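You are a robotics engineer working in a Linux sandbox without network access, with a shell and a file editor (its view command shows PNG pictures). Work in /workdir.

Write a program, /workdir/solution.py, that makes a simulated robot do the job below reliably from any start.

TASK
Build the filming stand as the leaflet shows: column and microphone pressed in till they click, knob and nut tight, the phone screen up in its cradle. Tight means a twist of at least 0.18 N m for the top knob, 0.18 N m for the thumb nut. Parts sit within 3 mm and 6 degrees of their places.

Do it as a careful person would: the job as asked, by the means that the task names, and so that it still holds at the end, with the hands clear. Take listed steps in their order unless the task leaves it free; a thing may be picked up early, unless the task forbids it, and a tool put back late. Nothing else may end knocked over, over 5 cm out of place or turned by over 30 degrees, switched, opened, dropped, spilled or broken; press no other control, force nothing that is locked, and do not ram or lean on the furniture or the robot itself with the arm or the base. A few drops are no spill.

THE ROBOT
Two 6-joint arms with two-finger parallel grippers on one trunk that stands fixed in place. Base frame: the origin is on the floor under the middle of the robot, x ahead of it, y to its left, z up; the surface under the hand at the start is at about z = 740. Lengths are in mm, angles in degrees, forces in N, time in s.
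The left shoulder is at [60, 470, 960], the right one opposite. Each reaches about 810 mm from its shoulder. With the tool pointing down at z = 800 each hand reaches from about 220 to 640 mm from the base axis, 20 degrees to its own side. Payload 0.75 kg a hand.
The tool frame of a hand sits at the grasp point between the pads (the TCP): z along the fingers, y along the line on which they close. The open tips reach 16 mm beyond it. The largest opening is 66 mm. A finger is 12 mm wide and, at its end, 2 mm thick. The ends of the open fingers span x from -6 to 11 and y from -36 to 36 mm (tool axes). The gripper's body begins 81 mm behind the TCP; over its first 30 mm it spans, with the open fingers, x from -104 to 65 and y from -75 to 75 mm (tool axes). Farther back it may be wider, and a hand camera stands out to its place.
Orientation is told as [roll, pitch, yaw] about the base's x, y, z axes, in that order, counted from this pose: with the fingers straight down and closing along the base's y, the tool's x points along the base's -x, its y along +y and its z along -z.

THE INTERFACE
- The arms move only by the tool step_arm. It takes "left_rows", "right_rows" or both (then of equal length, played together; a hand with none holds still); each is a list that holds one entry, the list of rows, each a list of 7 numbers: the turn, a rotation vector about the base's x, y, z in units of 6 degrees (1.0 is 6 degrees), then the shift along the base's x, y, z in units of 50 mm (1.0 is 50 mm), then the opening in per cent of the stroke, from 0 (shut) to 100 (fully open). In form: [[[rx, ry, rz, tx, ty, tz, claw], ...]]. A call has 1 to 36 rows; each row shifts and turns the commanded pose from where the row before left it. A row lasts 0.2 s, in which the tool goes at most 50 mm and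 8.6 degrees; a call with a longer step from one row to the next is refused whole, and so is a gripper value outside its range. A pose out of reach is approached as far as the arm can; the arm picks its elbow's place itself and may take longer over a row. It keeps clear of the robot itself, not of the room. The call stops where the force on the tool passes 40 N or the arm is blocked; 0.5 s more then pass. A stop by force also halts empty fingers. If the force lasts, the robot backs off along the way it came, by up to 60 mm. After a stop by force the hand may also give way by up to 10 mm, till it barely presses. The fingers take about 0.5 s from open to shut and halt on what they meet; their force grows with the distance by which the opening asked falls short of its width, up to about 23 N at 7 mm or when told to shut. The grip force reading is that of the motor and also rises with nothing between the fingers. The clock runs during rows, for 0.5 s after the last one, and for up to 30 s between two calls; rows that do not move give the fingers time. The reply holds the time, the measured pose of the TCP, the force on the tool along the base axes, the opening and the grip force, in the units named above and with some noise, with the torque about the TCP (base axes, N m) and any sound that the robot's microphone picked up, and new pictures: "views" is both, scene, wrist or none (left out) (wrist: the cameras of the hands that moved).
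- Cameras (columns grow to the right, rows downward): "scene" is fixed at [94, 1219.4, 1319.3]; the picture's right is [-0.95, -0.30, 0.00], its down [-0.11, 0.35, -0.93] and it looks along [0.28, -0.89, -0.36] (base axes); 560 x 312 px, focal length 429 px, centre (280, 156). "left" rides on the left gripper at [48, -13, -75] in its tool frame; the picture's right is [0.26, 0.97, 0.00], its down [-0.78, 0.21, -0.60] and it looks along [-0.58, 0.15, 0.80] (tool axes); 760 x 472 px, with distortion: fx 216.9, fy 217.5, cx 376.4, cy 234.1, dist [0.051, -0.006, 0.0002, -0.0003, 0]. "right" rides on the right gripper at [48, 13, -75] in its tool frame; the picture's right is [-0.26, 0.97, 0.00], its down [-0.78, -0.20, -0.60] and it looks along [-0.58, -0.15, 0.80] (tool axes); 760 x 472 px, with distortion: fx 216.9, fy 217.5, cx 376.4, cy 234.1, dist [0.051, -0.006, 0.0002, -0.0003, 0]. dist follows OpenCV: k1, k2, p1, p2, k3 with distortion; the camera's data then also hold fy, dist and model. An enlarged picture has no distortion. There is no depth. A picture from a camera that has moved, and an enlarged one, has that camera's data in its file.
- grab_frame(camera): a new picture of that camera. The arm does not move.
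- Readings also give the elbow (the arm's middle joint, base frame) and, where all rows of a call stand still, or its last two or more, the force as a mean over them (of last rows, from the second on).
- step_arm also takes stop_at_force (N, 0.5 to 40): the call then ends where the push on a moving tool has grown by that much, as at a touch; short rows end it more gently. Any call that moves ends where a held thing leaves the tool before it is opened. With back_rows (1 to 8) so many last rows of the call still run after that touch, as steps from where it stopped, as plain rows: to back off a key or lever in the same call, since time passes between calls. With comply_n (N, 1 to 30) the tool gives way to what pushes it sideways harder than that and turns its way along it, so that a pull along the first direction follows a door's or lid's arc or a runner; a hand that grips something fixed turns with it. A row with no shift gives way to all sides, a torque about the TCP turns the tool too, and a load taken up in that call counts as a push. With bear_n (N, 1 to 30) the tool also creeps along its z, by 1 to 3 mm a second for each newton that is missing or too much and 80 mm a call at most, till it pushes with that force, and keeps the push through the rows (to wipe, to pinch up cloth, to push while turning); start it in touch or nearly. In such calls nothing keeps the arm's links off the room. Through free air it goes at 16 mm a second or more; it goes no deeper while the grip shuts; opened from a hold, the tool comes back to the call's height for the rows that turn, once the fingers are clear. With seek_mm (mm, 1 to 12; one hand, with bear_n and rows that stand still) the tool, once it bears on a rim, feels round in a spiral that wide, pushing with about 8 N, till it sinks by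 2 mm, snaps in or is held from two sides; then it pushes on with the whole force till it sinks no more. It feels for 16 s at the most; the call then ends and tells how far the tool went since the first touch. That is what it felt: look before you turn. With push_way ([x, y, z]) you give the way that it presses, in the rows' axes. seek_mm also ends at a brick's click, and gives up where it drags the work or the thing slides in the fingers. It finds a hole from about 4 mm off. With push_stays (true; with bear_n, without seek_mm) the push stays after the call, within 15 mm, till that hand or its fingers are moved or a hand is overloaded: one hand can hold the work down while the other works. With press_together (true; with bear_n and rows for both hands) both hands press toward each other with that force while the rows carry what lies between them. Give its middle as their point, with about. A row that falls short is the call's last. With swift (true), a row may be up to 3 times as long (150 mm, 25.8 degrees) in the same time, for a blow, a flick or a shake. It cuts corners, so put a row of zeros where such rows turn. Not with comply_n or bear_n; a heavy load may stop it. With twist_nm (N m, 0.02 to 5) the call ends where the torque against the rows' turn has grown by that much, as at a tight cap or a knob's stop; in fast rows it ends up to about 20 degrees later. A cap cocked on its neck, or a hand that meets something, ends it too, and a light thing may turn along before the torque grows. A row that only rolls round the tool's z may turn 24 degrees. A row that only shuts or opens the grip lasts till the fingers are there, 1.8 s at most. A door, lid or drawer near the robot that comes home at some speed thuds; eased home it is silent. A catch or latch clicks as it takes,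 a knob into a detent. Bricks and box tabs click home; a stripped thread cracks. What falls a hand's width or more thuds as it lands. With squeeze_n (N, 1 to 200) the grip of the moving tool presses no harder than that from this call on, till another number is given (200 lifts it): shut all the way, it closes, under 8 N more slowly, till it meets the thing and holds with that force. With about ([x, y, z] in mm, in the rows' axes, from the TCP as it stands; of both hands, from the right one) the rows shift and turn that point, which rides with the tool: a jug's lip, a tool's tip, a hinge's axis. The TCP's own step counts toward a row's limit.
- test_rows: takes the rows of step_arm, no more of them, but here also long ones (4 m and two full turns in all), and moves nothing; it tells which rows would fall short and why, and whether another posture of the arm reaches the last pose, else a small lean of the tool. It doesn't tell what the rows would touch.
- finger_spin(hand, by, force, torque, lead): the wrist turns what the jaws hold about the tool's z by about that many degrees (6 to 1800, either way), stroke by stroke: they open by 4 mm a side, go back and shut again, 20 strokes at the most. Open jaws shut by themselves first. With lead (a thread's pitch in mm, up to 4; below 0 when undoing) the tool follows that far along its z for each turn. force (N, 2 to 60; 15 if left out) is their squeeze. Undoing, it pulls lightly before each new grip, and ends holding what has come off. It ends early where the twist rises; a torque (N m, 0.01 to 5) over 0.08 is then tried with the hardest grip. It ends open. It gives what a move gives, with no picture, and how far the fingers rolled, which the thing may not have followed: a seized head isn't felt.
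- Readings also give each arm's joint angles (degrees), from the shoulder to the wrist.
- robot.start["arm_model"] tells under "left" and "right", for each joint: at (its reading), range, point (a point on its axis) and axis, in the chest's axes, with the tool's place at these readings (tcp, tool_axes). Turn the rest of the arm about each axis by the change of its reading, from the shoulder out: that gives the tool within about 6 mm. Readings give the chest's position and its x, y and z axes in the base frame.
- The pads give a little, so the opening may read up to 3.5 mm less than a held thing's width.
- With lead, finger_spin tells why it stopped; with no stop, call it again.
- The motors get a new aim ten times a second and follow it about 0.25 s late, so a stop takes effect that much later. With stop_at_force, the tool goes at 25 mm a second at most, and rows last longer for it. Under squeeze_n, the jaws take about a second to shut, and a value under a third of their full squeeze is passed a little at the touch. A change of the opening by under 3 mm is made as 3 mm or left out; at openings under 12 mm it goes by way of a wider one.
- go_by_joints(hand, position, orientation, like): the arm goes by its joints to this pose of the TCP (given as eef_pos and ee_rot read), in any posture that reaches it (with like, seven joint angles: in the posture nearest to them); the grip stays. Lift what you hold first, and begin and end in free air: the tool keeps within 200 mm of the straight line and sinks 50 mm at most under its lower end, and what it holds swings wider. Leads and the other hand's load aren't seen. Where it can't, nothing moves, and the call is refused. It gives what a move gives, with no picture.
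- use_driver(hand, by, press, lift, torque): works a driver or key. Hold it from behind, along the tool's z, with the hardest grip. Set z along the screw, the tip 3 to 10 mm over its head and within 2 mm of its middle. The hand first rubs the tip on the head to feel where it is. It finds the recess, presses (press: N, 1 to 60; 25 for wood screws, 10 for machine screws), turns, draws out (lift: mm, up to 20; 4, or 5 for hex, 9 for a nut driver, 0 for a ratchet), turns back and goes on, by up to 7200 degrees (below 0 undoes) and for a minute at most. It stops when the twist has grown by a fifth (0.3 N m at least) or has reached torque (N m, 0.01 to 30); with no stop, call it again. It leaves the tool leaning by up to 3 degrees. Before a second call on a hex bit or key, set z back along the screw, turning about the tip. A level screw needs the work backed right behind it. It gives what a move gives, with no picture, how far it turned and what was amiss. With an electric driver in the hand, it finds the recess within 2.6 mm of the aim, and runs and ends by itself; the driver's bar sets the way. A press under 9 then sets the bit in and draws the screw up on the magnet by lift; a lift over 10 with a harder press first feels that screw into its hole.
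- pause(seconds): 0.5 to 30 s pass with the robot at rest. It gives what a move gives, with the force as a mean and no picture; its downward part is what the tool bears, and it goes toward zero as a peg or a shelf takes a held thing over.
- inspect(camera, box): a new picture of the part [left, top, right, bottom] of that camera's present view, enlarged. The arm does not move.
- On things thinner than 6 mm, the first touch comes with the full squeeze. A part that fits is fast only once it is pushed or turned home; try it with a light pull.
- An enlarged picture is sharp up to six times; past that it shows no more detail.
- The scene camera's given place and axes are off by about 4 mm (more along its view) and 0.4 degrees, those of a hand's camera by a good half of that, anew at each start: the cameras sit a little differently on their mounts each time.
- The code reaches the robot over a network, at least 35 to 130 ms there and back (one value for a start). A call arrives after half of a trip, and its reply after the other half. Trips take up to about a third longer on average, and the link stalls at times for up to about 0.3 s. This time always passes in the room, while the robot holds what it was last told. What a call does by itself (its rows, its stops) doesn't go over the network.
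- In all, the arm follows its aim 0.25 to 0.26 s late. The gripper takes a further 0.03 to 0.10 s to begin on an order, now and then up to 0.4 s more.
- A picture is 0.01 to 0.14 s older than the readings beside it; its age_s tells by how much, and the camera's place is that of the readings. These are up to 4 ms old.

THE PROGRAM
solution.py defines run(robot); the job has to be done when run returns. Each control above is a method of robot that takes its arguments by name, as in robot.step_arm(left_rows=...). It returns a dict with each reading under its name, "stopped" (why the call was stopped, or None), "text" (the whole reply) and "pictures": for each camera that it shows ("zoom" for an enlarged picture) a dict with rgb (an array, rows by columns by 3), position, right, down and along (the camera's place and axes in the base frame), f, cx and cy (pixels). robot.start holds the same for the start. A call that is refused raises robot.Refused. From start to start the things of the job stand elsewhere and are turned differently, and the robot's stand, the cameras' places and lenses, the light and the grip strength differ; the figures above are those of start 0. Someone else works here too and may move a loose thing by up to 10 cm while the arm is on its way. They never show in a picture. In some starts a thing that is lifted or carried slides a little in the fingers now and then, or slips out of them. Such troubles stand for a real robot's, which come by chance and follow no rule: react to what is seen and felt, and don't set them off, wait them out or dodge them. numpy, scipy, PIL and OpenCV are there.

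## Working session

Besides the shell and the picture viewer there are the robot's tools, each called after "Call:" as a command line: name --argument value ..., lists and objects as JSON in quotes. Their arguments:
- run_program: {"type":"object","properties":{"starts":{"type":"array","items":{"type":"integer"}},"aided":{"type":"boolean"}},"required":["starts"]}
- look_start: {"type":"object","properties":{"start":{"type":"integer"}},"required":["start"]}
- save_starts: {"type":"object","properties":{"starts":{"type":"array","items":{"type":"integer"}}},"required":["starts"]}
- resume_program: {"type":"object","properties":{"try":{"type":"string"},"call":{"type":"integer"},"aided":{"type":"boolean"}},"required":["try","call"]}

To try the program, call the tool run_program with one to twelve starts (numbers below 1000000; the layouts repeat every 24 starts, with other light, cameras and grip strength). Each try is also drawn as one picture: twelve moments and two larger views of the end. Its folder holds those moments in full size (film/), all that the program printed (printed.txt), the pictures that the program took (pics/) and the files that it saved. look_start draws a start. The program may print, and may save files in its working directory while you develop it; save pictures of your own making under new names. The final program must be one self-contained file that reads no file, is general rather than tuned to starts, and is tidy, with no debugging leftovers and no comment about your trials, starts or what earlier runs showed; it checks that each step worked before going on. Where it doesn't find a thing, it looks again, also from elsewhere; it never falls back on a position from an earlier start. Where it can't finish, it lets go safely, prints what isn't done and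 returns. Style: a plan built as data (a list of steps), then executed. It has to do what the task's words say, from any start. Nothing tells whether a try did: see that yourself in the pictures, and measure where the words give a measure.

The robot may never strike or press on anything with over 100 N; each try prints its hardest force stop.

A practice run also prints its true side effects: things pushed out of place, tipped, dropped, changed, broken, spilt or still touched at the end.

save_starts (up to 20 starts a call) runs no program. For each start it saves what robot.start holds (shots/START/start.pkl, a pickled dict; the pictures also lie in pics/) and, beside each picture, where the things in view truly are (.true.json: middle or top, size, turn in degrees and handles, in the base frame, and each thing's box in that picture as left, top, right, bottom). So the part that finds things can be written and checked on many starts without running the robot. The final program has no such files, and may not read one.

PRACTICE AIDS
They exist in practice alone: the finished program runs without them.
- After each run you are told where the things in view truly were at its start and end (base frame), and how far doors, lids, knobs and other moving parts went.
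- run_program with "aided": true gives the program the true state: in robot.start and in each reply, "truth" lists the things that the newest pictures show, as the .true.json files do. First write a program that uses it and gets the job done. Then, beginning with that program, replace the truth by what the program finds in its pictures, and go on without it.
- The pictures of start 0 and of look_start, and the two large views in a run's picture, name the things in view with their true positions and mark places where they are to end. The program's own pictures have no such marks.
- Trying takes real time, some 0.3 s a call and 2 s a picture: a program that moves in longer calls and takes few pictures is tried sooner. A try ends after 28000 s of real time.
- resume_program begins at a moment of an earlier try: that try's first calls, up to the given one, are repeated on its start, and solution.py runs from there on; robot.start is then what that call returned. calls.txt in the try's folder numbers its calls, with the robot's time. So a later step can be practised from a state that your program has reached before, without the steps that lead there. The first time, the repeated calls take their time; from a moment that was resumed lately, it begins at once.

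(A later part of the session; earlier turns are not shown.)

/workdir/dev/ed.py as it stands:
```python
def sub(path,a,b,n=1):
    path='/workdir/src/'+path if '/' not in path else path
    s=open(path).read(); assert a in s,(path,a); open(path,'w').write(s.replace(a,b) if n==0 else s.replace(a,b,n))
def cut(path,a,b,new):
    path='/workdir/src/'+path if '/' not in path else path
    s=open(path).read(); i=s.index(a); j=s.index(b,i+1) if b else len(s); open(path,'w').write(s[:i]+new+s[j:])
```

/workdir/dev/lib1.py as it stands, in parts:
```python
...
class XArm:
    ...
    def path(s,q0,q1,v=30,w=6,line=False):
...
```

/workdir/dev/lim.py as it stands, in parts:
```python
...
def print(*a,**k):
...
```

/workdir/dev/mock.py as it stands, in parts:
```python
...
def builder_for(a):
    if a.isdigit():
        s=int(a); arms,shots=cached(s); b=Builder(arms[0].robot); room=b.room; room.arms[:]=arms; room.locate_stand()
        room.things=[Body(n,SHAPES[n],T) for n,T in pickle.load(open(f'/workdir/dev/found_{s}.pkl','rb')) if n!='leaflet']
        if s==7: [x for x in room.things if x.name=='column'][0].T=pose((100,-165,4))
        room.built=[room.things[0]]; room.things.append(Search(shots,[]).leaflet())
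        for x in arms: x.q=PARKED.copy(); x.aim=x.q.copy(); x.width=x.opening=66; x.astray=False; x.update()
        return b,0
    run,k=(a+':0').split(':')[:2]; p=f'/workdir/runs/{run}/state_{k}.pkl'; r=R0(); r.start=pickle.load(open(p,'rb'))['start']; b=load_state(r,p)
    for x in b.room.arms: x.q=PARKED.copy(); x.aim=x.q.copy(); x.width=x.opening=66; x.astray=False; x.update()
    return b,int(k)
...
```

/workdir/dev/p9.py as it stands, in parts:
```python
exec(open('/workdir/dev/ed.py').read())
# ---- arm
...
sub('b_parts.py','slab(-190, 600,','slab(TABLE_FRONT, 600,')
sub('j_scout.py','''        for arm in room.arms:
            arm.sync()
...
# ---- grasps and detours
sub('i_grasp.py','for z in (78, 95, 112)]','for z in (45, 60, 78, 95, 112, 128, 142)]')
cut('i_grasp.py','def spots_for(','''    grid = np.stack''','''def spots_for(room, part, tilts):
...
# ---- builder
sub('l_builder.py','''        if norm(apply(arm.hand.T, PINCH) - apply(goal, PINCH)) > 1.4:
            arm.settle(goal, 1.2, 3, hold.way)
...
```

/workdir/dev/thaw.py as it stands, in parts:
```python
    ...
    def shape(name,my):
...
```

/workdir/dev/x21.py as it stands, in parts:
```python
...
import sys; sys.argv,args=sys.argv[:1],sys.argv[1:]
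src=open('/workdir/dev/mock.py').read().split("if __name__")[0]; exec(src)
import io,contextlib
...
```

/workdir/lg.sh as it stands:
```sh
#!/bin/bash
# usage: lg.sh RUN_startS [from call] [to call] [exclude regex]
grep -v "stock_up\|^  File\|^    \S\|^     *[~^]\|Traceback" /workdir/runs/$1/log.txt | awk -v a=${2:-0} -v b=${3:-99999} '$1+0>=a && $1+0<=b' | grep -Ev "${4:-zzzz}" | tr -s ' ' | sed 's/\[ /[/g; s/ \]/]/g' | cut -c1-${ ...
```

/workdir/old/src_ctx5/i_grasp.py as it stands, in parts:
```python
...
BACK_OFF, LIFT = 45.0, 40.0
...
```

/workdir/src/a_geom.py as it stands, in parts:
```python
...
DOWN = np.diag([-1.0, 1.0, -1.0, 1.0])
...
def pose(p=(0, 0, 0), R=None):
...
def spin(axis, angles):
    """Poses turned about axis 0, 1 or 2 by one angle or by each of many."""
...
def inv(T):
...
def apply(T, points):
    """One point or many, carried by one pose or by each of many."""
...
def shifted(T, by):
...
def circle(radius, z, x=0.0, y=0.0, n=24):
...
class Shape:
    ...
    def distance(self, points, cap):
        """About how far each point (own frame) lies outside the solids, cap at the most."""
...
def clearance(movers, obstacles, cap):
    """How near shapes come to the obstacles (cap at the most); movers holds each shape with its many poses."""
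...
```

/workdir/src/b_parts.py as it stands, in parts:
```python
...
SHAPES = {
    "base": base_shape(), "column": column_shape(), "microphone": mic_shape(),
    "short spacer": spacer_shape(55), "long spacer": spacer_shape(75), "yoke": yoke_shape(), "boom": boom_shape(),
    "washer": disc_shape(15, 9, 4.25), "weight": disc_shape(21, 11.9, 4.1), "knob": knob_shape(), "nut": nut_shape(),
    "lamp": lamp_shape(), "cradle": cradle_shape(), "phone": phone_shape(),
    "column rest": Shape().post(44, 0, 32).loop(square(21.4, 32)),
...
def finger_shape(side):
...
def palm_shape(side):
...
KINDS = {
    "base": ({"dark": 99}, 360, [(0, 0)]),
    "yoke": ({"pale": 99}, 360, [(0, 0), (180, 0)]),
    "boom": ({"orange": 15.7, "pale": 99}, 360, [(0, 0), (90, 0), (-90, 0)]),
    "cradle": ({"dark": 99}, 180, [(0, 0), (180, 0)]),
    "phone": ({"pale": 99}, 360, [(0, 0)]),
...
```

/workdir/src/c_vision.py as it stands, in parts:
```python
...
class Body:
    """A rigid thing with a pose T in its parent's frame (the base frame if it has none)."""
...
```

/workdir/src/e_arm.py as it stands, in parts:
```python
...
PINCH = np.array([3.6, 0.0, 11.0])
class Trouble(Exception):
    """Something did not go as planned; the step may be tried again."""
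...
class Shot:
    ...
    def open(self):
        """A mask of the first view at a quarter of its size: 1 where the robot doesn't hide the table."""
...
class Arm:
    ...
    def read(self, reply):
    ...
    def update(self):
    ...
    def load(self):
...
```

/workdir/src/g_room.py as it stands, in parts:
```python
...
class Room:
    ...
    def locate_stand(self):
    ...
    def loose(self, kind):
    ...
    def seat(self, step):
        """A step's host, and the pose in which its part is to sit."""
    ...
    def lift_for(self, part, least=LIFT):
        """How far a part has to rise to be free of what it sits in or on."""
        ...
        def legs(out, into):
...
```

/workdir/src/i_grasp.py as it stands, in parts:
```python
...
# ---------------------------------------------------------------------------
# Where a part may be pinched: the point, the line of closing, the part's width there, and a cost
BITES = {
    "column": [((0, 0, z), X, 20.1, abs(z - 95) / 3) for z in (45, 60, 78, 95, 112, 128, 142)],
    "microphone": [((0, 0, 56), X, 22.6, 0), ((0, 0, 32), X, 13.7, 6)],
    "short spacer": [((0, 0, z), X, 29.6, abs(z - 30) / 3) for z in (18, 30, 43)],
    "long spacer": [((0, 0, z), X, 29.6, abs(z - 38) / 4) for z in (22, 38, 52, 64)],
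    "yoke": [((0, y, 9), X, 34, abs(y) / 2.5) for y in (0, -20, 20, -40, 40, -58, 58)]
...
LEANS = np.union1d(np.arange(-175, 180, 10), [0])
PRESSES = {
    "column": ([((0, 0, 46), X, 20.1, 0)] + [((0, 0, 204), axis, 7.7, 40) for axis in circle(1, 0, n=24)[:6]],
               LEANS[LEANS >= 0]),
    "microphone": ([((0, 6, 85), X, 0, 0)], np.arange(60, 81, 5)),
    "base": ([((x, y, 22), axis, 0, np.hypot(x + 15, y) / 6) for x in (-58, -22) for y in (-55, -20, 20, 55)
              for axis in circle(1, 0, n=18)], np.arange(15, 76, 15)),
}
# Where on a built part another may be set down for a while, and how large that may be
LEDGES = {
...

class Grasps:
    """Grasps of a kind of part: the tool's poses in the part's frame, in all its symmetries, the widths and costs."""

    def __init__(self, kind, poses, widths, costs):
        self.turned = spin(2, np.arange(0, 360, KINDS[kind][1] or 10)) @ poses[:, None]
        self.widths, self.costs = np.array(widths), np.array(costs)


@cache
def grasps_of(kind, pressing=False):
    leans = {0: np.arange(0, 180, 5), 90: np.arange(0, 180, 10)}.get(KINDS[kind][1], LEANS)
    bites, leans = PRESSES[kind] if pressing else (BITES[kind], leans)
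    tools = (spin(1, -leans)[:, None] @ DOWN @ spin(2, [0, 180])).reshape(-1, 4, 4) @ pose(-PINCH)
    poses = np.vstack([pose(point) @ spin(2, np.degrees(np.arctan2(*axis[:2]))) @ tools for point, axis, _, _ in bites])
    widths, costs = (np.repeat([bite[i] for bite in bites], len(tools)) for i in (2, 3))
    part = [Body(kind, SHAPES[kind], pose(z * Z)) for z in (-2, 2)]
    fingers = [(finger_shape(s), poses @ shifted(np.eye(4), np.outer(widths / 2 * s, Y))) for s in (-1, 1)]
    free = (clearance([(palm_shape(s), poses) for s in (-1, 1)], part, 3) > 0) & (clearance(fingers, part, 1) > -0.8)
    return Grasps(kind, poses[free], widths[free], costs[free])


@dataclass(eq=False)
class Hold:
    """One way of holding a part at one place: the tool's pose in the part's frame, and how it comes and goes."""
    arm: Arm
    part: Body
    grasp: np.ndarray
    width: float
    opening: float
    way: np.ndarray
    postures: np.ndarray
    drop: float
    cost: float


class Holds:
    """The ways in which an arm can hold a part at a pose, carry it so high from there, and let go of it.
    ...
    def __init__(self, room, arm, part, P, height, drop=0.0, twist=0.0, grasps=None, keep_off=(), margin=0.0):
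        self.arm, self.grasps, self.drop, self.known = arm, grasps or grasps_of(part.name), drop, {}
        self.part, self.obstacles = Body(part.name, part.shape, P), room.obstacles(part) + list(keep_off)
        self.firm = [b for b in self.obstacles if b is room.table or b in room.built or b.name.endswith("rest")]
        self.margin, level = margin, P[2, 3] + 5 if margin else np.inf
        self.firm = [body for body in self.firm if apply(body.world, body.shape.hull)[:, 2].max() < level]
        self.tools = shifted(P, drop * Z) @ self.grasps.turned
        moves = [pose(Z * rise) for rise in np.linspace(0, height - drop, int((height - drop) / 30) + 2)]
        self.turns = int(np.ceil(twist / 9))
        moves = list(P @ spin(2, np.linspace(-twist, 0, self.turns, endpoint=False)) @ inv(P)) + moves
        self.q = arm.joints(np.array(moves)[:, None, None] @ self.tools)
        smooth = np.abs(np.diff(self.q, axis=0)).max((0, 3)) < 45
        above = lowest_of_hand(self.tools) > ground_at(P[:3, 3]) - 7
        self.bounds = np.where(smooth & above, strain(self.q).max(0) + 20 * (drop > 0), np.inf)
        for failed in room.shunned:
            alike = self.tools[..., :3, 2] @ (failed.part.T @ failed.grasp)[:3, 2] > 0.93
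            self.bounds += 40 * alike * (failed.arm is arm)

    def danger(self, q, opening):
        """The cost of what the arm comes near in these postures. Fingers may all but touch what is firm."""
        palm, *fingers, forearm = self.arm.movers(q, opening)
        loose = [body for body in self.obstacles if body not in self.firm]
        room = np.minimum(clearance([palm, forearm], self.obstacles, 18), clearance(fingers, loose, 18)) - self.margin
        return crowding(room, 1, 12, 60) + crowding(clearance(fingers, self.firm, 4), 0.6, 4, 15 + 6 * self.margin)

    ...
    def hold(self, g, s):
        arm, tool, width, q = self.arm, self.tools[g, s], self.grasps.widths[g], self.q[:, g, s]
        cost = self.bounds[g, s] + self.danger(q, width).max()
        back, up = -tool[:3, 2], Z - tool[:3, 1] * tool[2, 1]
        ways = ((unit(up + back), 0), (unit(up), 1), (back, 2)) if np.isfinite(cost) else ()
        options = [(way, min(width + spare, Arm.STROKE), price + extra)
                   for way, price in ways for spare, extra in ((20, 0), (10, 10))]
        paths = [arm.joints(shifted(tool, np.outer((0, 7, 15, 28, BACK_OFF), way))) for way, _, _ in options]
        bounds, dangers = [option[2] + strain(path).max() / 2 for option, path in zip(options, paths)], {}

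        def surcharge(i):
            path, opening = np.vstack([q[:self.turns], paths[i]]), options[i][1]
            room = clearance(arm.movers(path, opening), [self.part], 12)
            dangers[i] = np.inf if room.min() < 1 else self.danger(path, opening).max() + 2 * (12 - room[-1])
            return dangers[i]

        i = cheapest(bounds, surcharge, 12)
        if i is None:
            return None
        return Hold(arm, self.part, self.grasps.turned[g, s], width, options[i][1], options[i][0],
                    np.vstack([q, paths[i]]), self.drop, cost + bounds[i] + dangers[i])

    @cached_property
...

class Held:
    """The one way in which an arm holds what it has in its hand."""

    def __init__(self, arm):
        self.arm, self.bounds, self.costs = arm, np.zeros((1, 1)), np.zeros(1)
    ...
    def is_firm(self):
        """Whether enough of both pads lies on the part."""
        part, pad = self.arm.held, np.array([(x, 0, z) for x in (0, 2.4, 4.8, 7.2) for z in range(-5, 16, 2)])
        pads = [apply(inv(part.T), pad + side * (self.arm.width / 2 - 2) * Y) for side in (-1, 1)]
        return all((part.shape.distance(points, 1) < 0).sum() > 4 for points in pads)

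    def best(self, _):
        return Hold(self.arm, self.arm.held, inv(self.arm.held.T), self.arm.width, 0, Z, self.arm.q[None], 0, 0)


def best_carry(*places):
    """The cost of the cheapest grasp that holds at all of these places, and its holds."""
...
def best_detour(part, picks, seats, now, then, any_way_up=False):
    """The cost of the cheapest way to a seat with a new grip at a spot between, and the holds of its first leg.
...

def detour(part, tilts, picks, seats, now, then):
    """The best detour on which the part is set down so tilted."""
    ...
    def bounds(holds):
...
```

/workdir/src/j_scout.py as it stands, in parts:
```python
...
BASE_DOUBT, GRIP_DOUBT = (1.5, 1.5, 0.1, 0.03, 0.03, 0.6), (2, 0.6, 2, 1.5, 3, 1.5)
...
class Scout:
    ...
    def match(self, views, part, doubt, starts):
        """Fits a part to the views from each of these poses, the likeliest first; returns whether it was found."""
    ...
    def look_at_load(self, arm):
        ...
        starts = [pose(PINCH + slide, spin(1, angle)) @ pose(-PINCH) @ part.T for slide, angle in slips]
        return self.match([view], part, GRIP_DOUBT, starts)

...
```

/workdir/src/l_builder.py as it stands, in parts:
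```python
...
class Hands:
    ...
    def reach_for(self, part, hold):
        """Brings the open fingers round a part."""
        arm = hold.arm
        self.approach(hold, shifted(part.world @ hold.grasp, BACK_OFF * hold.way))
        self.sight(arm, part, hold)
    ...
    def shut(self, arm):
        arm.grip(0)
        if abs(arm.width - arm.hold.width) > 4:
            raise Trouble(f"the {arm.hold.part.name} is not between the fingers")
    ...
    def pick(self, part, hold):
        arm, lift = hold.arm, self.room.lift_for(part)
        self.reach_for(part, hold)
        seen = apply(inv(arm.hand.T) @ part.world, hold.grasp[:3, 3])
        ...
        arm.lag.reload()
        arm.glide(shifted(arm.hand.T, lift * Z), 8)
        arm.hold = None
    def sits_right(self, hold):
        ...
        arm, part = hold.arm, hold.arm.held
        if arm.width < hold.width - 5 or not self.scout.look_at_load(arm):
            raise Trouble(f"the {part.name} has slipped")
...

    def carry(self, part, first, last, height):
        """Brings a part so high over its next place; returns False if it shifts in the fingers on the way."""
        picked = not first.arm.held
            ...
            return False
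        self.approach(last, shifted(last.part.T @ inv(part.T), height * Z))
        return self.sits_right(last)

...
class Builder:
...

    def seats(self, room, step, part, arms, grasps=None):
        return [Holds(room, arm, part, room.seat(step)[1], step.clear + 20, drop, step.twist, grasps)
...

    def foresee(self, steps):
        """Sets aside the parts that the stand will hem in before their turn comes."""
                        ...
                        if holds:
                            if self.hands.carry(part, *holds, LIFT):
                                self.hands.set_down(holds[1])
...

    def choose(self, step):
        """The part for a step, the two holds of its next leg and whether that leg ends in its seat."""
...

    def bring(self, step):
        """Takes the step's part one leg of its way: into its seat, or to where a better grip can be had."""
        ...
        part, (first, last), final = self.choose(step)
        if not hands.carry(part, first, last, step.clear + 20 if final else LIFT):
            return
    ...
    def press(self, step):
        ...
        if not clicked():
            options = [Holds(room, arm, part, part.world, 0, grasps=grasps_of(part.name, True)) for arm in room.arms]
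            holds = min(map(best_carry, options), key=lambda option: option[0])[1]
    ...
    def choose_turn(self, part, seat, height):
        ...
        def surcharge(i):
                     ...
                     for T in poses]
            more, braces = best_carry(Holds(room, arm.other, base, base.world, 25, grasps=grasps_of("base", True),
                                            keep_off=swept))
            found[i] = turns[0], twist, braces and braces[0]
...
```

```bash
cd /workdir && python3 - <<'E'
exec(open('/workdir/dev/ed.py').read())
import re
p='/workdir/src/i_grasp.py'; s=open(p).read()
head,rest=s.split('# Where on a built part another may be set down')
head=head.replace('), X, ','), 90, ').replace('), Y, ','), 0, ')
head=head.replace('the point, the line of closing, the part','the point, the angle from its y to the line of closing, the part')
head=head.replace('# Where a part may be pinched: the point, the angle from its y to the line of closing, the part\'s width there, and a cost','# Where a part may be pinched: the point, the angle from its y to the line of closing, its width there, and a cost')
head=head.replace('''[((0, 0, 204), axis, 7.7, 40) for axis in circle(1, 0, n=24)[:6]],
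               LEANS[LEANS >= 0]),''','''[((0, 0, 204), angle, 7.7, 40) for angle in range(0, 90, 15)],
               LEANS[LEANS >= 0]),''')
head=head.replace('''((x, y, 22), axis, 0,''','''((x, y, 22), angle, 0,''').replace('for axis in circle(1, 0, n=18)]','for angle in range(10, 360, 20)]')
open(p,'w').write(head+'# Where on a built part another may be set down'+rest)
cut('i_grasp.py','class Grasps:','@dataclass(eq=False)','''class Grasps:
    """Grasps of a kind of part: the tool's poses in the part's frame, in all its symmetries, the widths and costs.

    give: the share by which a width may shrink as the part turns in the fingers."""

    def __init__(self, kind, poses, widths, costs, give=0.0):
        self.turned = spin(2, np.arange(0, 360, KINDS[kind][1] or 10)) @ poses[:, None]
        self.widths, self.costs, self.give = np.array(widths), np.array(costs), give


def askew(bites):
    """These bites of a square part, turned to take it by its corners. That will do for fetching it."""
    return [(apply(spin(2, skew), (0, -back, point[2])), angle + skew, width * np.abs(spin(2, skew)[0]).sum(),
             cost + 2 * abs(skew) + 3 * back)
            for point, angle, width, cost in bites for skew in (-30, -17, 17, 30) for back in (0, 5)]


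@cache
def grasps_of(kind, manner="square"):
    """The grasps for carrying a part ("square" or "askew") or for "pressing" it."""
    leans = {0: np.arange(0, 180, 5), 90: np.arange(0, 180, 10)}.get(KINDS[kind][1], LEANS)
    bites, leans = PRESSES[kind] if manner == "pressing" else (BITES[kind], leans)
    bites = askew(bites) if manner == "askew" else bites
    tools = (spin(1, -leans)[:, None] @ DOWN @ spin(2, [0, 180])).reshape(-1, 4, 4) @ pose(-PINCH)
    poses = np.vstack([pose(point) @ spin(2, angle) @ tools for point, angle, _, _ in bites])
    widths, costs = (np.repeat([bite[i] for bite in bites], len(tools)) for i in (2, 3))
    part = [Body(kind, SHAPES[kind], pose(z * Z)) for z in (-2, 2)]
    fingers = [(finger_shape(s), poses @ shifted(np.eye(4), np.outer(widths / 2 * s, Y))) for s in (-1, 1)]
    free = (clearance([(palm_shape(s), poses) for s in (-1, 1)], part, 3) > 0) & (clearance(fingers, part, 1) > -0.8)
    return Grasps(kind, poses[free], widths[free], costs[free], 0.25 * (manner == "askew"))


''')
sub('i_grasp.py','''    width: float
    opening: float
    way: np.ndarray
    postures: np.ndarray
    drop: float
    cost: float
''','''    width: float
    narrowest: float
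    postures: np.ndarray
    opening: float = 0.0
    way: tuple = (0, 0, 1)
    height: float = 0.0
    drop: float = 0.0
    cost: float = 0.0
''')
sub('i_grasp.py','''        self.arm, self.grasps, self.drop, self.known = arm, grasps or grasps_of(part.name), drop, {}
''','''        self.arm, self.grasps, self.known = arm, grasps or grasps_of(part.name), {}
        self.height, self.drop = height, drop
''')
sub('i_grasp.py','''        return Hold(arm, self.part, self.grasps.turned[g, s], width, options[i][1], options[i][0],
                    np.vstack([q, paths[i]]), self.drop, cost + bounds[i] + dangers[i])
''','''        way, opening, _ = options[i]
        return Hold(arm, self.part, self.grasps.turned[g, s], width, width * (1 - self.grasps.give),
                    np.vstack([q, paths[i]]), opening, way, self.height, self.drop, cost + bounds[i] + dangers[i])
''')
sub('i_grasp.py','''        """Whether enough of both pads lies on the part."""
''','''        """Whether the pads lie square on the part, and enough of both."""
''')
sub('i_grasp.py','''        return all((part.shape.distance(points, 1) < 0).sum() > 4 for points in pads)
''','''        is_square = (grasps_of(part.name).turned[..., :3, 1] @ part.T[1, :3]).max() > np.cos(np.radians(12))
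        return is_square and all((part.shape.distance(points, 1) < 0).sum() > 4 for points in pads)
''')
sub('i_grasp.py','''        return Hold(self.arm, self.arm.held, inv(self.arm.held.T), self.arm.width, 0, Z, self.arm.q[None], 0, 0)
''','''        arm = self.arm
        return Hold(arm, arm.held, inv(arm.held.T), arm.width, arm.width, arm.q[None])
''')
sub('l_builder.py','''        if abs(arm.width - arm.hold.width) > 4:''','''        if not arm.hold.narrowest - 4 < arm.width < arm.hold.width + 4:''')
sub('l_builder.py','if arm.width < hold.width - 5 or','if arm.width < hold.narrowest - 5 or')
sub('l_builder.py','''    def carry(self, part, first, last, height):
        """Brings a part so high over its next place;''','''    def carry(self, part, first, last):
        """Brings a part over its next place;''')
sub('l_builder.py','inv(part.T), height * Z))\n        return self.sits_right','inv(part.T), last.height * Z))\n        return self.sits_right')
sub('l_builder.py','''        arm, lift = hold.arm, self.room.lift_for(part)
''','''        arm = hold.arm
''')
sub('l_builder.py','shifted(arm.hand.T, lift * Z), 8)','shifted(arm.hand.T, hold.height * Z), 8)')
sub('l_builder.py','hands.carry(part, *holds, LIFT)','hands.carry(part, *holds)')
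sub('l_builder.py','hands.carry(part, first, last, step.clear + 20 if final else LIFT)','hands.carry(part, first, last)')
sub('l_builder.py','grasps_of(part.name, True)','grasps_of(part.name, "pressing")')
sub('l_builder.py','''            more, braces = best_carry(Holds(room, arm.other, base, base.world, 25, grasps=grasps_of("base", True),
                                            keep_off=swept))''','''            more, braces = best_carry(Holds(room, arm.other, base, base.world, 25, keep_off=swept,
                                            grasps=grasps_of("base", "pressing")))''')
cut('l_builder.py','    def seats(self','    def foresee','''    def seats(self, room, step, part, arms, grasps=None, headroom=20):
        return [Holds(room, arm, part, room.seat(step)[1], step.clear + headroom, drop, step.twist, grasps)
                for arm in arms for drop in {0, step.drop}]

    def picks(self, room, part, manner="square"):
        return [Holds(room, arm, part, part.world, room.lift_for(part), grasps=grasps_of(part.name, manner))
                for arm in room.arms]

''')
cut('l_builder.py','    def choose(self','    def bring(','''    def legs(self, step, part, at_a_pinch):
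        """Ways for a part's next leg: each a cost, two holds and whether it ends in the seat.

        At a pinch it comes lower over its seat, and a square part may be fetched by its corners."""
        room, holder, headroom = self.room, self.hands.holder, 10 if at_a_pinch else 20
        picks = [Held(holder)] if holder else self.picks(room, part)
        seats = self.seats(room, step, part, room.arms, None, headroom)
        direct = self.seats(room, step, part, [holder], picks[0].grasps, headroom) if holder else seats
        options = [(*best_carry(a, b), True) for a in picks for b in direct if a.arm is b.arm]
        if holder and not picks[0].is_firm:
            options = [(cost + 300, *rest) for cost, *rest in options]
        least = min(option[0] for option in options)
        if least > 130:
            if at_a_pinch and not holder and KINDS[part.name][1] == 90:
                picks += self.picks(room, part, "askew")
            cost, holds = best_detour(part, picks, seats, room, room, least == np.inf)
            options.append((cost + 40, holds, False))
        return options

    def choose(self, step):
        """The part for a step, the two holds of its next leg and whether that leg ends in its seat."""
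        holder = self.hands.holder
        parts = [holder.held] if holder else self.room.loose(step.part)
        if not parts:
            raise Trouble(f"the {step.part} is nowhere to be seen")
        for at_a_pinch in (False, True):
            options = [(*leg, part) for part in parts for leg in self.legs(step, part, at_a_pinch)]
            _, holds, final, part = min(options, key=lambda option: option[0])
            if holds:
                return part, holds, final
        raise Trouble(f"no hand can bring the {step.part} to its place")

''')
sub('j_scout.py','''        return self.match([view], part, GRIP_DOUBT, starts)''','''        starts[1:1] = part.T @ spin(2, [-15, 15, -30, 30] if KINDS[part.name][1] == 90 else [])
        return self.match([view], part, GRIP_DOUBT, starts)''')
E
grep -n "\.way\b" src/*.py; sed -n 1,32p src/i_grasp.py; (OMP_NUM_THREADS=1 SHOW="yoke" python3 dev/mock.py 032_start18 032_start11 > /tmp/m1.txt 2>&1 &  OMP_NUM_THREADS=1 SHOW="microphone column" python3 dev/mock.py 032_start22 032_start12 > /tmp/m2.txt 2>&1; wait); cat /tmp/m1.txt /tmp/m2.txt
```

```text
src/l_builder.py:37:        self.approach(hold, shifted(part.world @ hold.grasp, BACK_OFF * hold.way))
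src/l_builder.py:41:            arm.glide(shifted(goal, distance * hold.way), pace)
src/l_builder.py:42:        if norm(apply(arm.hand.T, PINCH) - apply(goal, PINCH)) > 1.4 and norm(arm.settle(goal, 1.2, 3, hold.way)) > 4:
src/l_builder.py:59:        arm.glide(shifted(arm.hand.T, BACK_OFF * hold.way), 8)
# ---------------------------------------------------------------------------
# Choosing how to hold a part
# ---------------------------------------------------------------------------
# Where a part may be pinched: the point, the angle from its y to the line of closing, its width there, and a cost
BITES = {
    "column": [((0, 0, z), 90, 20.1, abs(z - 95) / 3) for z in (45, 60, 78, 95, 112, 128, 142)],
    "microphone": [((0, 0, 56), 90, 22.6, 0), ((0, 0, 32), 90, 13.7, 6)],
    "short spacer": [((0, 0, z), 90, 29.6, abs(z - 30) / 3) for z in (18, 30, 43)],
    "long spacer": [((0, 0, z), 90, 29.6, abs(z - 38) / 4) for z in (22, 38, 52, 64)],
    "yoke": [((0, y, 9), 90, 34, abs(y) / 2.5) for y in (0, -20, 20, -40, 40, -58, 58)]
    + [((-25, y, 9), 0, 41.8, 90) for y in (-96, 96)],
    "boom": [((x, 0, 9), 0, 31.6, abs(x + 5) / 2.5) for x in (-60, -40, -20, 0, 20)],
    "washer": [((0, 0, z), 90, 30, 5 * (z - 6.5)) for z in (6.5, 7.5, 8.5)],
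    "weight": [((0, 0, z), 90, 42, 4 * (z - 7)) for z in (7, 9, 11)],
    "knob": [((0, 0, z), 90, 31.4, 3 * (z - 11)) for z in (11, 14)],
    "nut": [((0, 0, z), 90, 25.5, 3 * (z - 10)) for z in (10, 13)],
    "lamp": [((0, 0, 38.5), 90, 34, 0), ((0, 0, 12), 90, 29.5, 60)],
    "cradle": [((0, y, z), 90, 57.4, abs(y) / 2 + 4 * (z - 6)) for y in (0, -14, 14) for z in (6, 8)],
    "phone": [((0, y, z), 90, 55.2, abs(y) / 2 + 4 * (z - 6.5)) for y in (0, -14, 14) for z in (6.5, 8.5)],
}
# Where a built part may be pressed down (at a width of 0: with the tips of the shut fingers), and the tool's leans
LEANS = np.union1d(np.arange(-175, 180, 10), [0])
PRESSES = {
    "column": ([((0, 0, 46), 90, 20.1, 0)] + [((0, 0, 204), angle, 7.7, 40) for angle in range(0, 90, 15)],
               LEANS[LEANS >= 0]),
    "microphone": ([((0, 6, 85), 90, 0, 0)], np.arange(60, 81, 5)),
    "base": ([((x, y, 22), angle, 0, np.hypot(x + 15, y) / 6) for x in (-58, -22) for y in (-55, -20, 20, 55)
              for angle in range(10, 360, 20)], np.arange(15, 76, 15)),
}
# Where on a built part another may be set down for a while, and how large that may be
LEDGES = {
    "base": ([(x, y, 11.7) for x in (-58, -30, 0) for y in (-55, -25, 0, 25, 55)], 130),
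== 032_start18
    short spacer [-74. 216.  -0.] l20u az-98 c1 | l20u az-150 c1 [ 0.  0. 30.] via [-120.  200.    0.] 2s
Trouble in 'fit yoke': no hand can bring the yoke to its place
    STOCK
Trouble in 'fit yoke': no hand can bring the yoke to its place
    STOCK
Trouble in 'fit yoke': no hand can bring the yoke to its place
    STOCK
Trouble in 'fit yoke': no hand can bring the yoke to its place
    STOCK
Trouble in 'fit yoke': no hand can bring the yoke to its place
    STOCK
Trouble in 'fit yoke': no hand can bring the yoke to its place
    GAVE UP 'fit yoke' failed again and again
    sim 208 s, 136 calls, cpu 26 s
== 032_start11
    ASIDE short spacer 4.0 inf [-120.  120.    0.]
    ASIDE long spacer 46.2 inf [120.   0.   0.]
    yoke [112. 262.   0.] l55u az-90 c20 | l55u az-90 c8 [ 0. 40.  9.]  0s
    boom [-12. 270.   0.] l25u az89 c19 | l25u az30 c6 [-40.   0.   9.] via [-43. 170.  -0.] 3s
    TURN r15u az5 c20 75 l30^ az-30 c0 [-58.  20.  22.] 6.9
    TURN r40u az-15 c48 75 l30^ az-30 c0 [-58.  20.  22.] 10.2
    cradle [-131.  298.    0.] l45^ az-62 c53 | l45^ az-90 c18 [0. 0. 8.]  1s
    sim 1529 s, 919 calls, cpu 54 s
== 032_start22
    column [155. -39.  16.] r37^ az30 c129 | r37^ az88 c15 [-4. -2. 60.] via [-143. -450.   10.] 5s
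    column [-143. -450.   10.] r32^ az140 c0 | r60u az-0 c10 [ 0.  0. 95.]  0s
    microphone [  20. -281.    5.] r9^ az123 c2 | r75u az70 c0 [ 0.  0. 56.]  0s
    short spacer [-170.   45.   -7.] r59u az76 c58 | r60u az-0 c31 [ 0.  0. 18.]  0s
    boom [-12. 270.   0.] l5^ az79 c1 | l5^ az-105 c0 [0. 0. 9.] via [ 25. 261.  -0.] 3s
    TURN r55u az5 c20 75 l45^ az-10 c0 [-22.  20.  22.] 6.9
    lamp [ 101. -231.    0.] r46^ az-13 c0 | r45^ az40 c0 [ 0.  0. 38.] via [-120.  120.    0.] 1s
    weight [ -20. -247.    0.] r56u az112 c33 | r55ud az40 c28 [ 0.  0. 11.]  1s
    TURN l55u az-70 c78 50 r45^ az10 c0 [-22. -20.  22.] 10.2
    phone [ -90. -200.   12.] r45u az90 c0 | r45u az90 c10 [0. 0. 8.]  0s
    sim 1778 s, 1000 calls, cpu 39 s
== 032_start12
    column [ 102. -210.   16.] r12^ az86 c0 | r80u az90 c0 [ 0.  0. 95.]  0s
    microphone [ 191. -256.   -1.] r23^ az30 c74 | r16^ az-140 c3 [ 0. -0. 56.] via [ 127. -480.   -1.] 4s
    microphone [ 127. -480.   -1.] r13^ az-50 c22 | r75u az100 c0 [ 0.  0. 56.]  0s
    yoke [157. 311.  -0.] l12u az3 c2 | l15u az-60 c2 [0. 0. 9.] via [ 95. 546.  -6.] 3s
    TURN r30u az15 c21 75 l45^ az-10 c3 [-22.  20.  22.] 6.9
    TURN r45u az15 c57 75 l45^ az-10 c3 [-22.  20.  22.] 10.2
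    phone [ -90. -200.   11.] r5^ az88 c0 | r5^ az90 c18 [  0. -14.   6.]  0s
    sim 1527 s, 903 calls, cpu 43 s
```

```bash
cd /workdir && python3 - <<'E'
exec(open('/workdir/dev/ed.py').read())
cut('i_grasp.py','class Held:','def best_carry','''class InHand:
    """Ways in which an arm has a part in its hand, wherever it got it."""

    def __init__(self, arm, part, grasps):
        self.arm, self.part, self.grasps = arm, part, grasps
        self.costs, self.bounds = grasps.costs, np.zeros((len(grasps.costs), 1))

    def best(self, g):
        width = self.grasps.widths[g]
        return Hold(self.arm, self.part, self.grasps.turned[g, 0], width, width, self.arm.q[None])


class Held(InHand):
    """The one way in which an arm holds what it has in its hand now."""

    def __init__(self, arm):
        super().__init__(arm, arm.held, Grasps(arm.held.name, inv(arm.held.T)[None], [arm.width + 0.8], [0]))

    @property
    def is_firm(self):
        """Whether the pads lie square on the part, and enough of both."""
        part, pad = self.part, np.array([(x, 0, z) for x in (0, 2.4, 4.8, 7.2) for z in range(-5, 16, 2)])
        pads = [apply(inv(part.T), pad + side * (self.arm.width / 2 - 2) * Y) for side in (-1, 1)]
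        is_square = (grasps_of(part.name).turned[..., :3, 1] @ part.T[1, :3]).max() > np.cos(np.radians(12))
        return is_square and all((part.shape.distance(points, 1) < 0).sum() > 4 for points in pads)


''')
sub('i_grasp.py','''def detour(part, tilts''','''def long_detour(part, picks, seats, room):
    """Like best_detour, but with a new grip at two spots."""
    arms = {pick.arm for pick in picks if np.isfinite(pick.costs).any()}
    any_way = [InHand(arm, part, grasps_of(part.name)) for arm in room.arms if arm in arms]
    cost, holds = best_detour(part, any_way, seats, room, room) if arms else (np.inf, None)
    if holds:
        stage = Holds(room, holds[1].arm, part, holds[1].part.T, LIFT)
        more, holds = best_detour(part, picks, [stage], room, room, True)
        cost += more
    return cost, holds


def detour(part, tilts''')
sub('l_builder.py','''            options.append((cost + 40, holds, False))
        return options''','''            if at_a_pinch and least == cost == np.inf:
                cost, holds = long_detour(part, picks, seats, room)
            options.append((cost + 40, holds, False))
        return options''')
sub('l_builder.py','''At a pinch it comes lower over its seat, and a square part may be fetched by its corners.''','''At a pinch it comes lower over its seat, goes a longer way round or, if square, is fetched by its corners.''')
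sub('/workdir/dev/mock.py','''    run,k=(a+':0').split(':')[:2]''','''    if '@' in a:
        a,xy=a.split('@'); b,k=builder_for(a); mid=sum(x.root[:3,3] for x in b.room.arms)/2; d=np.append(np.array(eval(xy))-mid[:2],0)
        for x in b.room.arms: x.root=shifted(x.root,d); x.update()
        b.room.locate_stand(); return b,k
    run,k=(a+':0').split(':')[:2]''')
E
OMP_NUM_THREADS=1 SHOW="yoke" python3 dev/mock.py 032_start18
```

```text
== 032_start18
    short spacer [-74. 216.  -0.] l20u az-98 c1 | l20u az-150 c1 [ 0.  0. 30.] via [-120.  200.    0.] 2s
    yoke [112. 262.  -0.] l25^ az0 c8 | l25^ az-60 c5 [-25.  96.   9.] via [-16. 535.  -6.] 4s
    yoke [-16. 535.  -6.] l25u az-60 c6 | l25u az-75 c0 [-25. -96.   9.] via [-65.  27.  12.] 2s
    yoke [-65.  27.  12.] r55^ az15 c8 | r55^ az90 c15 [  0. -20.   9.]  0s
    long spacer [-80. 123.   0.] l20u az-42 c4 | l20u az-0 c4 [-0.  0. 38.] via [-120.  120.    0.] 2s
    boom [-12. 270.  -0.] l1u az3 c30 | l0u az-30 c12 [-40.   0.   9.] via [-73. 170.  -0.] 2s
    TURN r45u az-5 c23 75 l45^ az-30 c8 [-58.  20.  22.] 6.9
    TURN r55u az-0 c61 50 l45^ az-30 c8 [-58.  20.  22.] 10.2
    cradle [-121.  308.    0.] l5u az-1 c2 | l5u az45 c4 [0. 0. 8.] via [-120.  160.    0.] 4s
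    sim 1793 s, 1048 calls, cpu 39 s
```

```bash
cd /workdir && cat > dev/stress.sh <<'E'
#!/bin/bash
# stress.sh SEED N OUT
cd /workdir; python3 - $1 $2 <<'P' | OMP_NUM_THREADS=1 xargs -n 6 nice python3 dev/mock.py > $3 2>&1
import random,os,sys
random.seed(int(sys.argv[1]))
runs={int(r.split('start')[1]):r for r in sorted(os.listdir('runs')) if r[:3] in('031','032')}
for i in range(int(sys.argv[2])): print('%s@%d,%d'%(random.choice(list(runs.values())),random.choice([-353,-403,-403,-453,-453,-503]),random.choice([-55,-5,-5,45,95,145])))
P
E
chmod +x dev/stress.sh; (nohup dev/stress.sh 1 48 /tmp/s1.txt >/dev/null 2>&1 &); cat dev/x18.py; for s in 10 14 15 16 17 19 20 21; do echo == $s; grep -h "screw.*short\|TURN\|drift" runs/032_start$s/log.txt | awk '{ if ($3=="screw") printf "%s ", $5; else if ($3=="TURN") printf "\n%s %s %s | ", $4,$5,$7 ; else printf "[d] " }'; echo; done
```

```text
import sys,re,glob
for d in sorted(glob.glob('runs/%s_start*'%sys.argv[1])):
    rows=[];head=None
    def flush(end):
        global rows
        if head and rows:
            print(d[9:],head[:50],'n',len(rows),'idle miss',rows[min(4,len(rows)-1)][1],'->',end[:60])
            print('    ',' '.join('%s:%s(%.0f,w%s)'%(r[3],r[4],r[5],r[2]) for r in rows[-int(sys.argv[2]):] if len(r)>3))
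        rows=[]
    for l in open(d+'/log.txt'):
        l=re.sub(' +',' ',l).replace('[ ','[').replace(' ]',']').strip(); w=l.split(' ')
        if len(w)<3: continue
        if w[2]=='TURN': flush('?'); head=' '.join(w[3:8]); rows=[]
        elif w[2]=='stroke' and head:
            g=re.findall(r'\[(.*?)\]',l); rows.append([w[3],g[1],w[-1][:4]])
        elif w[2]=='screw' and rows:
            import numpy as np
            m=np.array(rows[-1][1].split(),float)[:2]; m0=np.median([np.array(r[1].split(),float)[:2] for r in rows[2:]],0)
            rows[-1]+=[w[3][:4],w[4],np.linalg.norm(m-m0)]
        elif w[2] in('TROUBLE','GAUGE') and head: flush(' '.join(w[2:])); head=None
== 10

l40u az-75 75 | [d] [d] 0.01 0.03 0.01 0.04 0.02 0.04 0.03 0.04 0.00 -0.01 0.00 0.05 0.03 0.04 0.05 0.02 0.01 0.07 0.00 0.02 0.04 0.08 0.04 0.05 0.07 0.03 0.04 0.04 -0.00 0.02 0.00 0.01 [d] 0.09 0.04 -0.01 0.04 0.03 -0.01 0.02 0.05 0.01 0.05 0.04 0.01 0.05 0.05 -0.02 0.06 0.06 0.09 0.12 0.12 0.21 0.20 0.28 [d] 0.19 0.34 0.33 
l55u az-79 75 | [d] [d] [d] 0.01 0.02 0.03 0.04 0.03 0.06 0.02 0.03 0.09 0.04 0.13 0.27 0.16 0.31 0.10 0.23 0.30 
== 14

r16u az4 75 | [d] [d] [d] 0.02 0.03 0.02 0.05 0.05 0.06 0.04 0.04 0.02 0.04 0.04 0.05 0.01 0.03 0.04 0.04 0.01 0.04 0.04 0.03 0.07 0.12 0.19 0.20 0.23 0.24 0.29 0.35 
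r40u az-28 75 | [d] [d] [d] 0.07 0.11 0.04 0.08 0.28 0.35 0.39 
== 15

l35u az-75 75 | [d] [d] [d] -0.00 0.00 0.07 0.05 -0.02 0.07 0.02 0.06 0.07 0.10 0.12 0.16 0.17 0.21 0.24 0.20 0.27 0.36 
l50u az-76 75 | [d] [d] [d] 0.03 0.00 0.10 0.03 0.02 0.07 0.04 0.10 0.21 0.36 0.24 0.17 0.36 0.30 
== 16

r31u az15 75 | [d] [d] [d] 0.02 -0.02 0.04 0.02 0.04 0.04 0.02 0.02 0.05 0.04 0.03 0.03 0.06 0.04 -0.05 -0.00 0.02 0.10 0.09 0.10 0.13 0.12 0.17 0.23 0.22 0.19 0.30 0.29 
r45u az4 75 | [d] [d] [d] 0.03 0.02 0.05 0.06 0.03 0.05 0.02 0.04 0.06 0.05 -0.04 0.28 0.19 0.16 0.19 0.28 0.11 0.16 0.21 0.14 0.17 0.12 0.22 
== 17

r56u az13 75 | [d] [d] [d] 0.05 0.01 0.09 0.06 0.03 0.09 0.08 0.05 0.05 0.05 0.04 0.09 0.04 0.05 0.08 0.04 0.05 0.07 0.06 0.05 0.09 0.08 0.12 0.17 0.14 0.09 0.18 0.19 0.26 0.36 0.33 
l45u az-78 75 | [d] [d] [d] 0.01 0.02 -0.00 -0.04 -0.00 0.03 -0.01 0.04 0.13 0.43 0.42 0.15 0.19 0.35 
== 19

r51u az5 75 | [d] [d] [d] 0.08 0.07 0.11 0.04 0.05 0.09 0.02 -0.00 0.10 0.05 0.01 0.09 0.09 -0.03 0.08 0.02 0.07 0.09 0.05 0.05 0.07 0.11 0.11 0.13 0.17 0.21 0.27 0.27 0.26 
l55u az-63 50 | [d] [d] [d] -0.02 0.04 0.04 0.00 -0.02 0.08 0.15 0.23 0.16 0.05 0.18 0.22 0.01 0.16 0.22 0.05 0.10 0.22 0.12 0.02 0.27 
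== 20

r51u az13 75 | [d] [d] [d] -0.01 0.02 0.06 0.04 0.03 0.10 0.04 0.02 0.09 0.05 -0.01 0.05 0.02 0.03 -0.00 0.03 -0.00 0.07 0.04 0.03 0.06 0.12 0.07 0.11 0.13 0.12 0.22 0.13 0.23 0.25 0.39 
l45u az-79 75 | [d] [d] [d] -0.01 -0.04 0.03 0.00 -0.01 0.02 -0.00 -0.06 -0.02 0.07 0.15 0.33 0.26 0.13 0.34 
== 21

r6u az-13 75 | [d] [d] [d] 0.04 -0.02 -0.02 0.06 0.03 0.09 -0.00 0.08 0.02 0.01 0.04 0.02 0.02 0.01 -0.00 0.03 0.03 0.03 0.09 0.16 0.18 0.24 0.29 0.32 0.43 
r40u az-27 75 | [d] [d] [d] 0.02 0.09 -0.01 0.04 0.04 0.02 0.04 0.26 0.09 0.19 0.36 0.10 0.05 0.36 
```

```bash
cd /workdir && python3 dev/x19.py 032; grep -H TROUBLE runs/032_start{10,14,15,16,17,19,20,21}/log.txt | tr -s ' ' | cut -c6-130
```

```text
column 11: L1.5 L1.1 L-0.1 L-0.5 d-0.2 L-0.4 L1.6 L3.5 | 12: L9.2 T T T T T T T | 15: L0.7 L0.6 L2.0 L4.3 | 16: L-0.4 L-0.8 L2.0 L5.3 | 17: L-0.6 L-0.6 L0.6 L4.1 | 19: L-0.0 L9.2 | 20: L-1.5 L6.0  [first try: 4]
microphone   [first try: 10]
short 11: d0.3 L5.8 | 14: d0.6 L5.9 | 16: d0.2 L8.0 | 18: d0.7 L5.0 T T T T T T T  [first try: 6]
yoke 11: d3.5 T T T T T T T | 16: d-0.2 L6.3 | 17: d0.5 L8.0 | 21: d0.3 L-0.1 L1.9 L8.2  [first try: 5]
long 16: d0.5 L6.0 | 19: d0.7 L7.2  [first try: 6]
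boom 10: d0.5 L4.4 | 14: d0.3 L5.6 | 15: d1.0 L0.8 L6.1 | 16: d1.0 L1.9 L6.1 | 21: d1.3 L1.5 L5.5  [first try: 3]
washer   [first try: 8]
knob 15: d0.3 L5.4 | 16: d1.5 L5.9  [first try: 6]
lamp   [first try: 16]
weight 16: d0.7 L3.2 | 21: d0.6 L3.9  [first try: 14]
nut 14: d1.6 L5.2 | 15: d0.1 L7.3 | 16: d1.5 L8.7 | 17: d-0.0 L-0.2 L0.1 L0.7 L-0.0 L-0.0 d0.1 L5.0 | 19: d0.8 L8.7 | 20: d2.0 L4.6 | 21: d0.2 L6.2  [first try: 1]
cradle   [first try: 8]
phone 17: d0.1 L0.8 L6.5 | 20: d0.9 L-0.1 L5.6 | 21: d1.2 L1.4 L5.6  [first try: 5]
032_start15/log.txt:1038 2004 TROUBLE the left arm was stopped (stopped in row 5 (left hand): the held thing left the tool; t
032_start16/log.txt: 661 1113 TROUBLE the lamp is not where it was
032_start16/log.txt: 769 1318 TROUBLE the fingers don't get round the weight
032_start17/log.txt: 317 552 TROUBLE the left arm was stopped (stopped in row 6 (left hand): the held thing left the tool; th
032_start19/log.txt: 200 365 TROUBLE the yoke is not where it was
032_start19/log.txt: 756 1389 TROUBLE the right arm can't reach that far
032_start19/log.txt:1258 2340 TROUBLE the fingers don't get round the phone
032_start20/log.txt: 199 369 TROUBLE the left arm was stopped (stopped in row 6 (left hand): the held thing left the tool; th
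032_start21/log.txt: 268 449 TROUBLE the boom is not between the fingers
```

```bash
cd /workdir && ./lg.sh 032_start16 760 772; echo; ./lg.sh 032_start19 745 758; echo; ./lg.sh 032_start19 1248 1260; echo;  ./lg.sh 032_start21 258 270; echo; ./lg.sh 032_start16 655 662; echo; ./lg.sh 032_start19 196 201
```

```text
 760 1297 fit083 study base 0.98/289 column 0.25/1 short 0.83/91 yoke 0.94/842 long s 0.98/327 boom 1.00/49 lamp 0.82/374 | 
 760 1297 GAUGE lamp [0.2 0.31 0.34 -0.22 0.08 -0.01]
 760 1297 STATE 13 real 3124
 760 1297 choose ===== weight [10. -153. 0.] r40^ az121 c12 | r40^ az9 c1 [0. 0. 9.] True
 763 1309 fit084 look_at x1 weight 0.93/213 | weight[0.4 -0.7 -0.5 0.1 -0.2 -0.]
 767 1315 try [2.81 -1.64 6.41] [-0.38 -0.63 -0.09 0.12 0.48 -0.74] [-1. -1. -1. 1. 1. 1.] [17. 51. 78. 43. 67. 52.]
 768 1317 try [2.9 -1.57 6.4] [-0.36 -0.57 -0.23 0.03 0.58 -0.64] [-1. -1. -1. 1. 1. 1.] [17. 51. 78. 43. 67. 52.]
 769 1318 try [3.08 -1.57 6.2] [-0.37 -0.54 -0.23 0.08 0.53 -1.] [-1. -1. -1. 1. 1. 1.] [17. 51. 78. 43. 67. 52.]
 769 1318 TROUBLE the fingers don't get round the weight
 772 1321 grip 62 60.50

 746 1364 fit083 study base 1.00/321 column 0.96/26 short 1.00/22 yoke 0.95/605 lamp 0.77/404 | 
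 746 1364 GAUGE lamp [0.05 0.06 -0.08 -0.1 0.09 0.]
 746 1364 STATE 13 real 3073
 746 1364 choose ===== weight [2. -153. 0.] r51u az101 c14 | r50ud az39 c34 [0. 0. 9.] True
 749 1376 fit084 look_at x1 weight 0.96/251 | weight[-2.1 3. 0.9 -0.7 0.5 -0.]
 753 1382 grip 0 39.50
 755 1384 fit085 look_at_load x1 weight 0.94/186 | weight[2.2 -0.4 -2.4 0. 0.2 -0.]
 756 1389 TROUBLE the right arm can't reach that far

1250 2329 fit128 look_at x2 phone 0.96/361 | phone[2.8 4.4 7.3 -7.1 0.2 1.1]
1250 2329 choose ===== phone [-117. -116. 7.] r49u az-35 c13 | r45u az87 c10 [0. 0. 8.] True
1252 2331 fit129 look_at x1 phone 0.97/389 | 
1256 2337 try [-4.68 5.56 5.68] [0.93 -0.52 0.01 -0.24 0.54 0.8] [1. -1. -1. -1. 1. -1.] [64. 52. 80. -52. 71. 125.]
1257 2339 try [-4.91 5.99 5.26] [0.93 -0.55 0.05 -0.15 0.35 0.63] [1. -1. -1. -1. 1. -1.] [64. 52. 80. -52. 71. 125.]
1258 2340 try [-4.9 6.09 4.77] [0.95 -0.41 -0.08 -0.16 0.44 0.92] [1. -1. -1. -1. 1. -1.] [64. 52. 80. -52. 71. 125.]
1258 2340 TROUBLE the fingers don't get round the phone

 258 434 grip 49.60 50.20
 262 437 fit037 study column 0.94/394 yoke 0.88/633 long s 0.98/385 | short [0.5 0.1 0.7 0.2 0.1 0.] yoke[0. 0. 1. 0.8 0.1 -0.1]
 262 437 GAUGE long spacer [0.02 -0.21 0.13 -0.26 -0.07 -0.15]
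 262 437 STATE 7 real 706
 262 437 choose ===== boom [-12. 270. 0.] l35^ az-89 c10 | l35^ az-150 c22 [20. 0. 9.] False
 264 444 fit038 look_at x7 boom 0.69/307 | boom[4.1 1.1 13.2 0.1 -3.2 0.]
 268 449 grip 0 0.00
 268 449 TROUBLE the boom is not between the fingers

 659 1107 STATE 11 real 2923
 659 1107 choose ===== lamp [70. -268. 0.] r0^ az-7 c0 | r0^ az-120 c0 [0. 0. 38.] True
 661 1113 fit071 look_at x7 LOST lamp 0.08/24 | 
 661 1113 TROUBLE the lamp is not where it was

 198 356 fit024 study base 0.93/203 column 0.94/368 microp 0.94/186 short 0.89/200 | hand[0.1 -0.1 1.1 0.1 0.1 0.] column[0.4 -0.1 1.3 0.2 0.1 -0.4]
 198 356 GAUGE short spacer [-0. -0.29 -0.43 0.11 -0.21 -0.36]
 198 356 STATE 5 real 611
 198 356 choose ===== yoke [112. 262. 1.] l45^ az-90 c37 | l45^ az-91 c10 [0. 40. 9.] True
 200 365 fit025 look_at x7 LOST yoke 0.30/117 | 
 200 365 TROUBLE the yoke is not where it was
```

```bash
cd /workdir && cat > dev/x27.py <<'E'
import pickle,sys,glob,numpy as np,os
np.set_printoptions(precision=1,suppress=True,linewidth=200)
def wrap(a,p): return (a+p/2)%p-p/2
for d in sorted(glob.glob('runs/%s_start*'%sys.argv[1])):
    if not os.path.exists(d+'/truth_19.pkl'): continue
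    print(d)
    for k in (1,8,10,15,16,19):
        T={}
        for L in pickle.load(open(d+'/truth_%d.pkl'%k,'rb')):
            for t in L or []: T[t['name']]=t
        B=T.get('stand base')
        if not B: print('  ',k,'no base'); continue
        by=B['yaw']+90; c,s=np.cos(np.radians(by)),np.sin(np.radians(by)); R=np.array([[c,s],[-s,c]])
        out=['base %.0f'%by]
        for n,p in (('square column',90),('lamp yoke',90),('camera boom',90),('phone cradle',90),('phone',90),('thumb nut',0)):
            t=T.get(n)
            if t and t['centre'][2]>800: out.append('%s %s %s'%(n.split()[-1][:5],(R@(np.array(t['centre'][:2])-B['centre'][:2])),'%.0f'%wrap(t['yaw']-B['yaw'],p) if p else ''))
        print('  ',k,' | '.join(out))
E
python3 dev/x27.py 032; cat /tmp/s1.txt | grep -v TURN | head -60
```

```text
runs/032_start10
   1 base 0 | colum [55.  0.] -2
   8 base 0 | colum [55.  0.] -2 | yoke [26.  1.] -2 | boom [34.  1.] -2
   10 no base
   15 base 0 | colum [55.  0.] -2 | yoke [26.  1.] -3 | boom [35.  1.] -4 | nut [110.  -4.] 
   16 no base
   19 no base
runs/032_start14
   1 base 0 | colum [55.  0.] -1
   8 base 0 | colum [55.  0.] -1 | yoke [27.  1.] -1 | boom [34.  1.] -1
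   10 no base
   15 base 0 | colum [55.  0.] -1 | yoke [26.  1.] -1 | boom [35.  1.] -2 | nut [110.  -2.] 
   16 no base
   19 no base
runs/032_start15
   1 base 0 | colum [55.  0.] -1
   8 base 0 | colum [55.  0.] -1 | yoke [26.  1.] -1 | boom [34.  1.] -1
   10 no base
   15 base 0 | colum [55.  1.] -1 | yoke [26.  2.] -2 | boom [35.  1.] -1 | nut [110.   0.] 
   16 no base
   19 no base
runs/032_start16
   1 base 0 | colum [55.  0.] 0
   8 base 0 | colum [55.  0.] 0 | yoke [27. -1.] 0 | boom [34.  0.] 0
   10 no base
   15 base 0 | colum [55.  0.] 0 | yoke [26.  0.] 0 | boom [35.  1.] -1 | nut [110.   0.] 
   16 no base
   19 no base
runs/032_start17
   1 base 0 | colum [55.  0.] -2
   8 base 0 | colum [55.  0.] -2 | yoke [26.  1.] -2 | boom [34.  1.] -2
   10 no base
   15 base 0 | colum [55.  0.] -2 | yoke [26.  1.] -3 | boom [35.  1.] -3 | nut [110.  -3.] 
   16 no base
   19 no base
runs/032_start19
   1 base 0 | colum [55.  0.] -1
   8 base 0 | colum [55.  0.] -1 | yoke [27.  0.] -2 | boom [34.  0.] -1
   10 no base
   15 base 0 | colum [55. -1.] -1 | yoke [26.  1.] -2 | boom [35.  0.] -3 | nut [110.  -3.] 
   16 no base
   19 no base
runs/032_start20
   1 base 0 | colum [55.  0.] -2
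   8 base 0 | colum [55.  0.] -2 | yoke [26.  1.] -2 | boom [34.  1.] -2
   10 no base
   15 base 0 | colum [55.  0.] -2 | yoke [26.  2.] -4 | boom [35.  1.] -4 | nut [110.  -4.] 
   16 no base
   19 no base
runs/032_start21
   1 base 0 | colum [55.  0.] 0
   8 base 0 | colum [55.  0.] 0 | yoke [26.  0.] 0 | boom [34.  0.] 0
   10 no base
   15 base 0 | colum [55.  0.] 0 | yoke [26.  1.] -1 | boom [35.  1.] -1 | nut [110.  -1.] 
   16 no base
   19 no base
```

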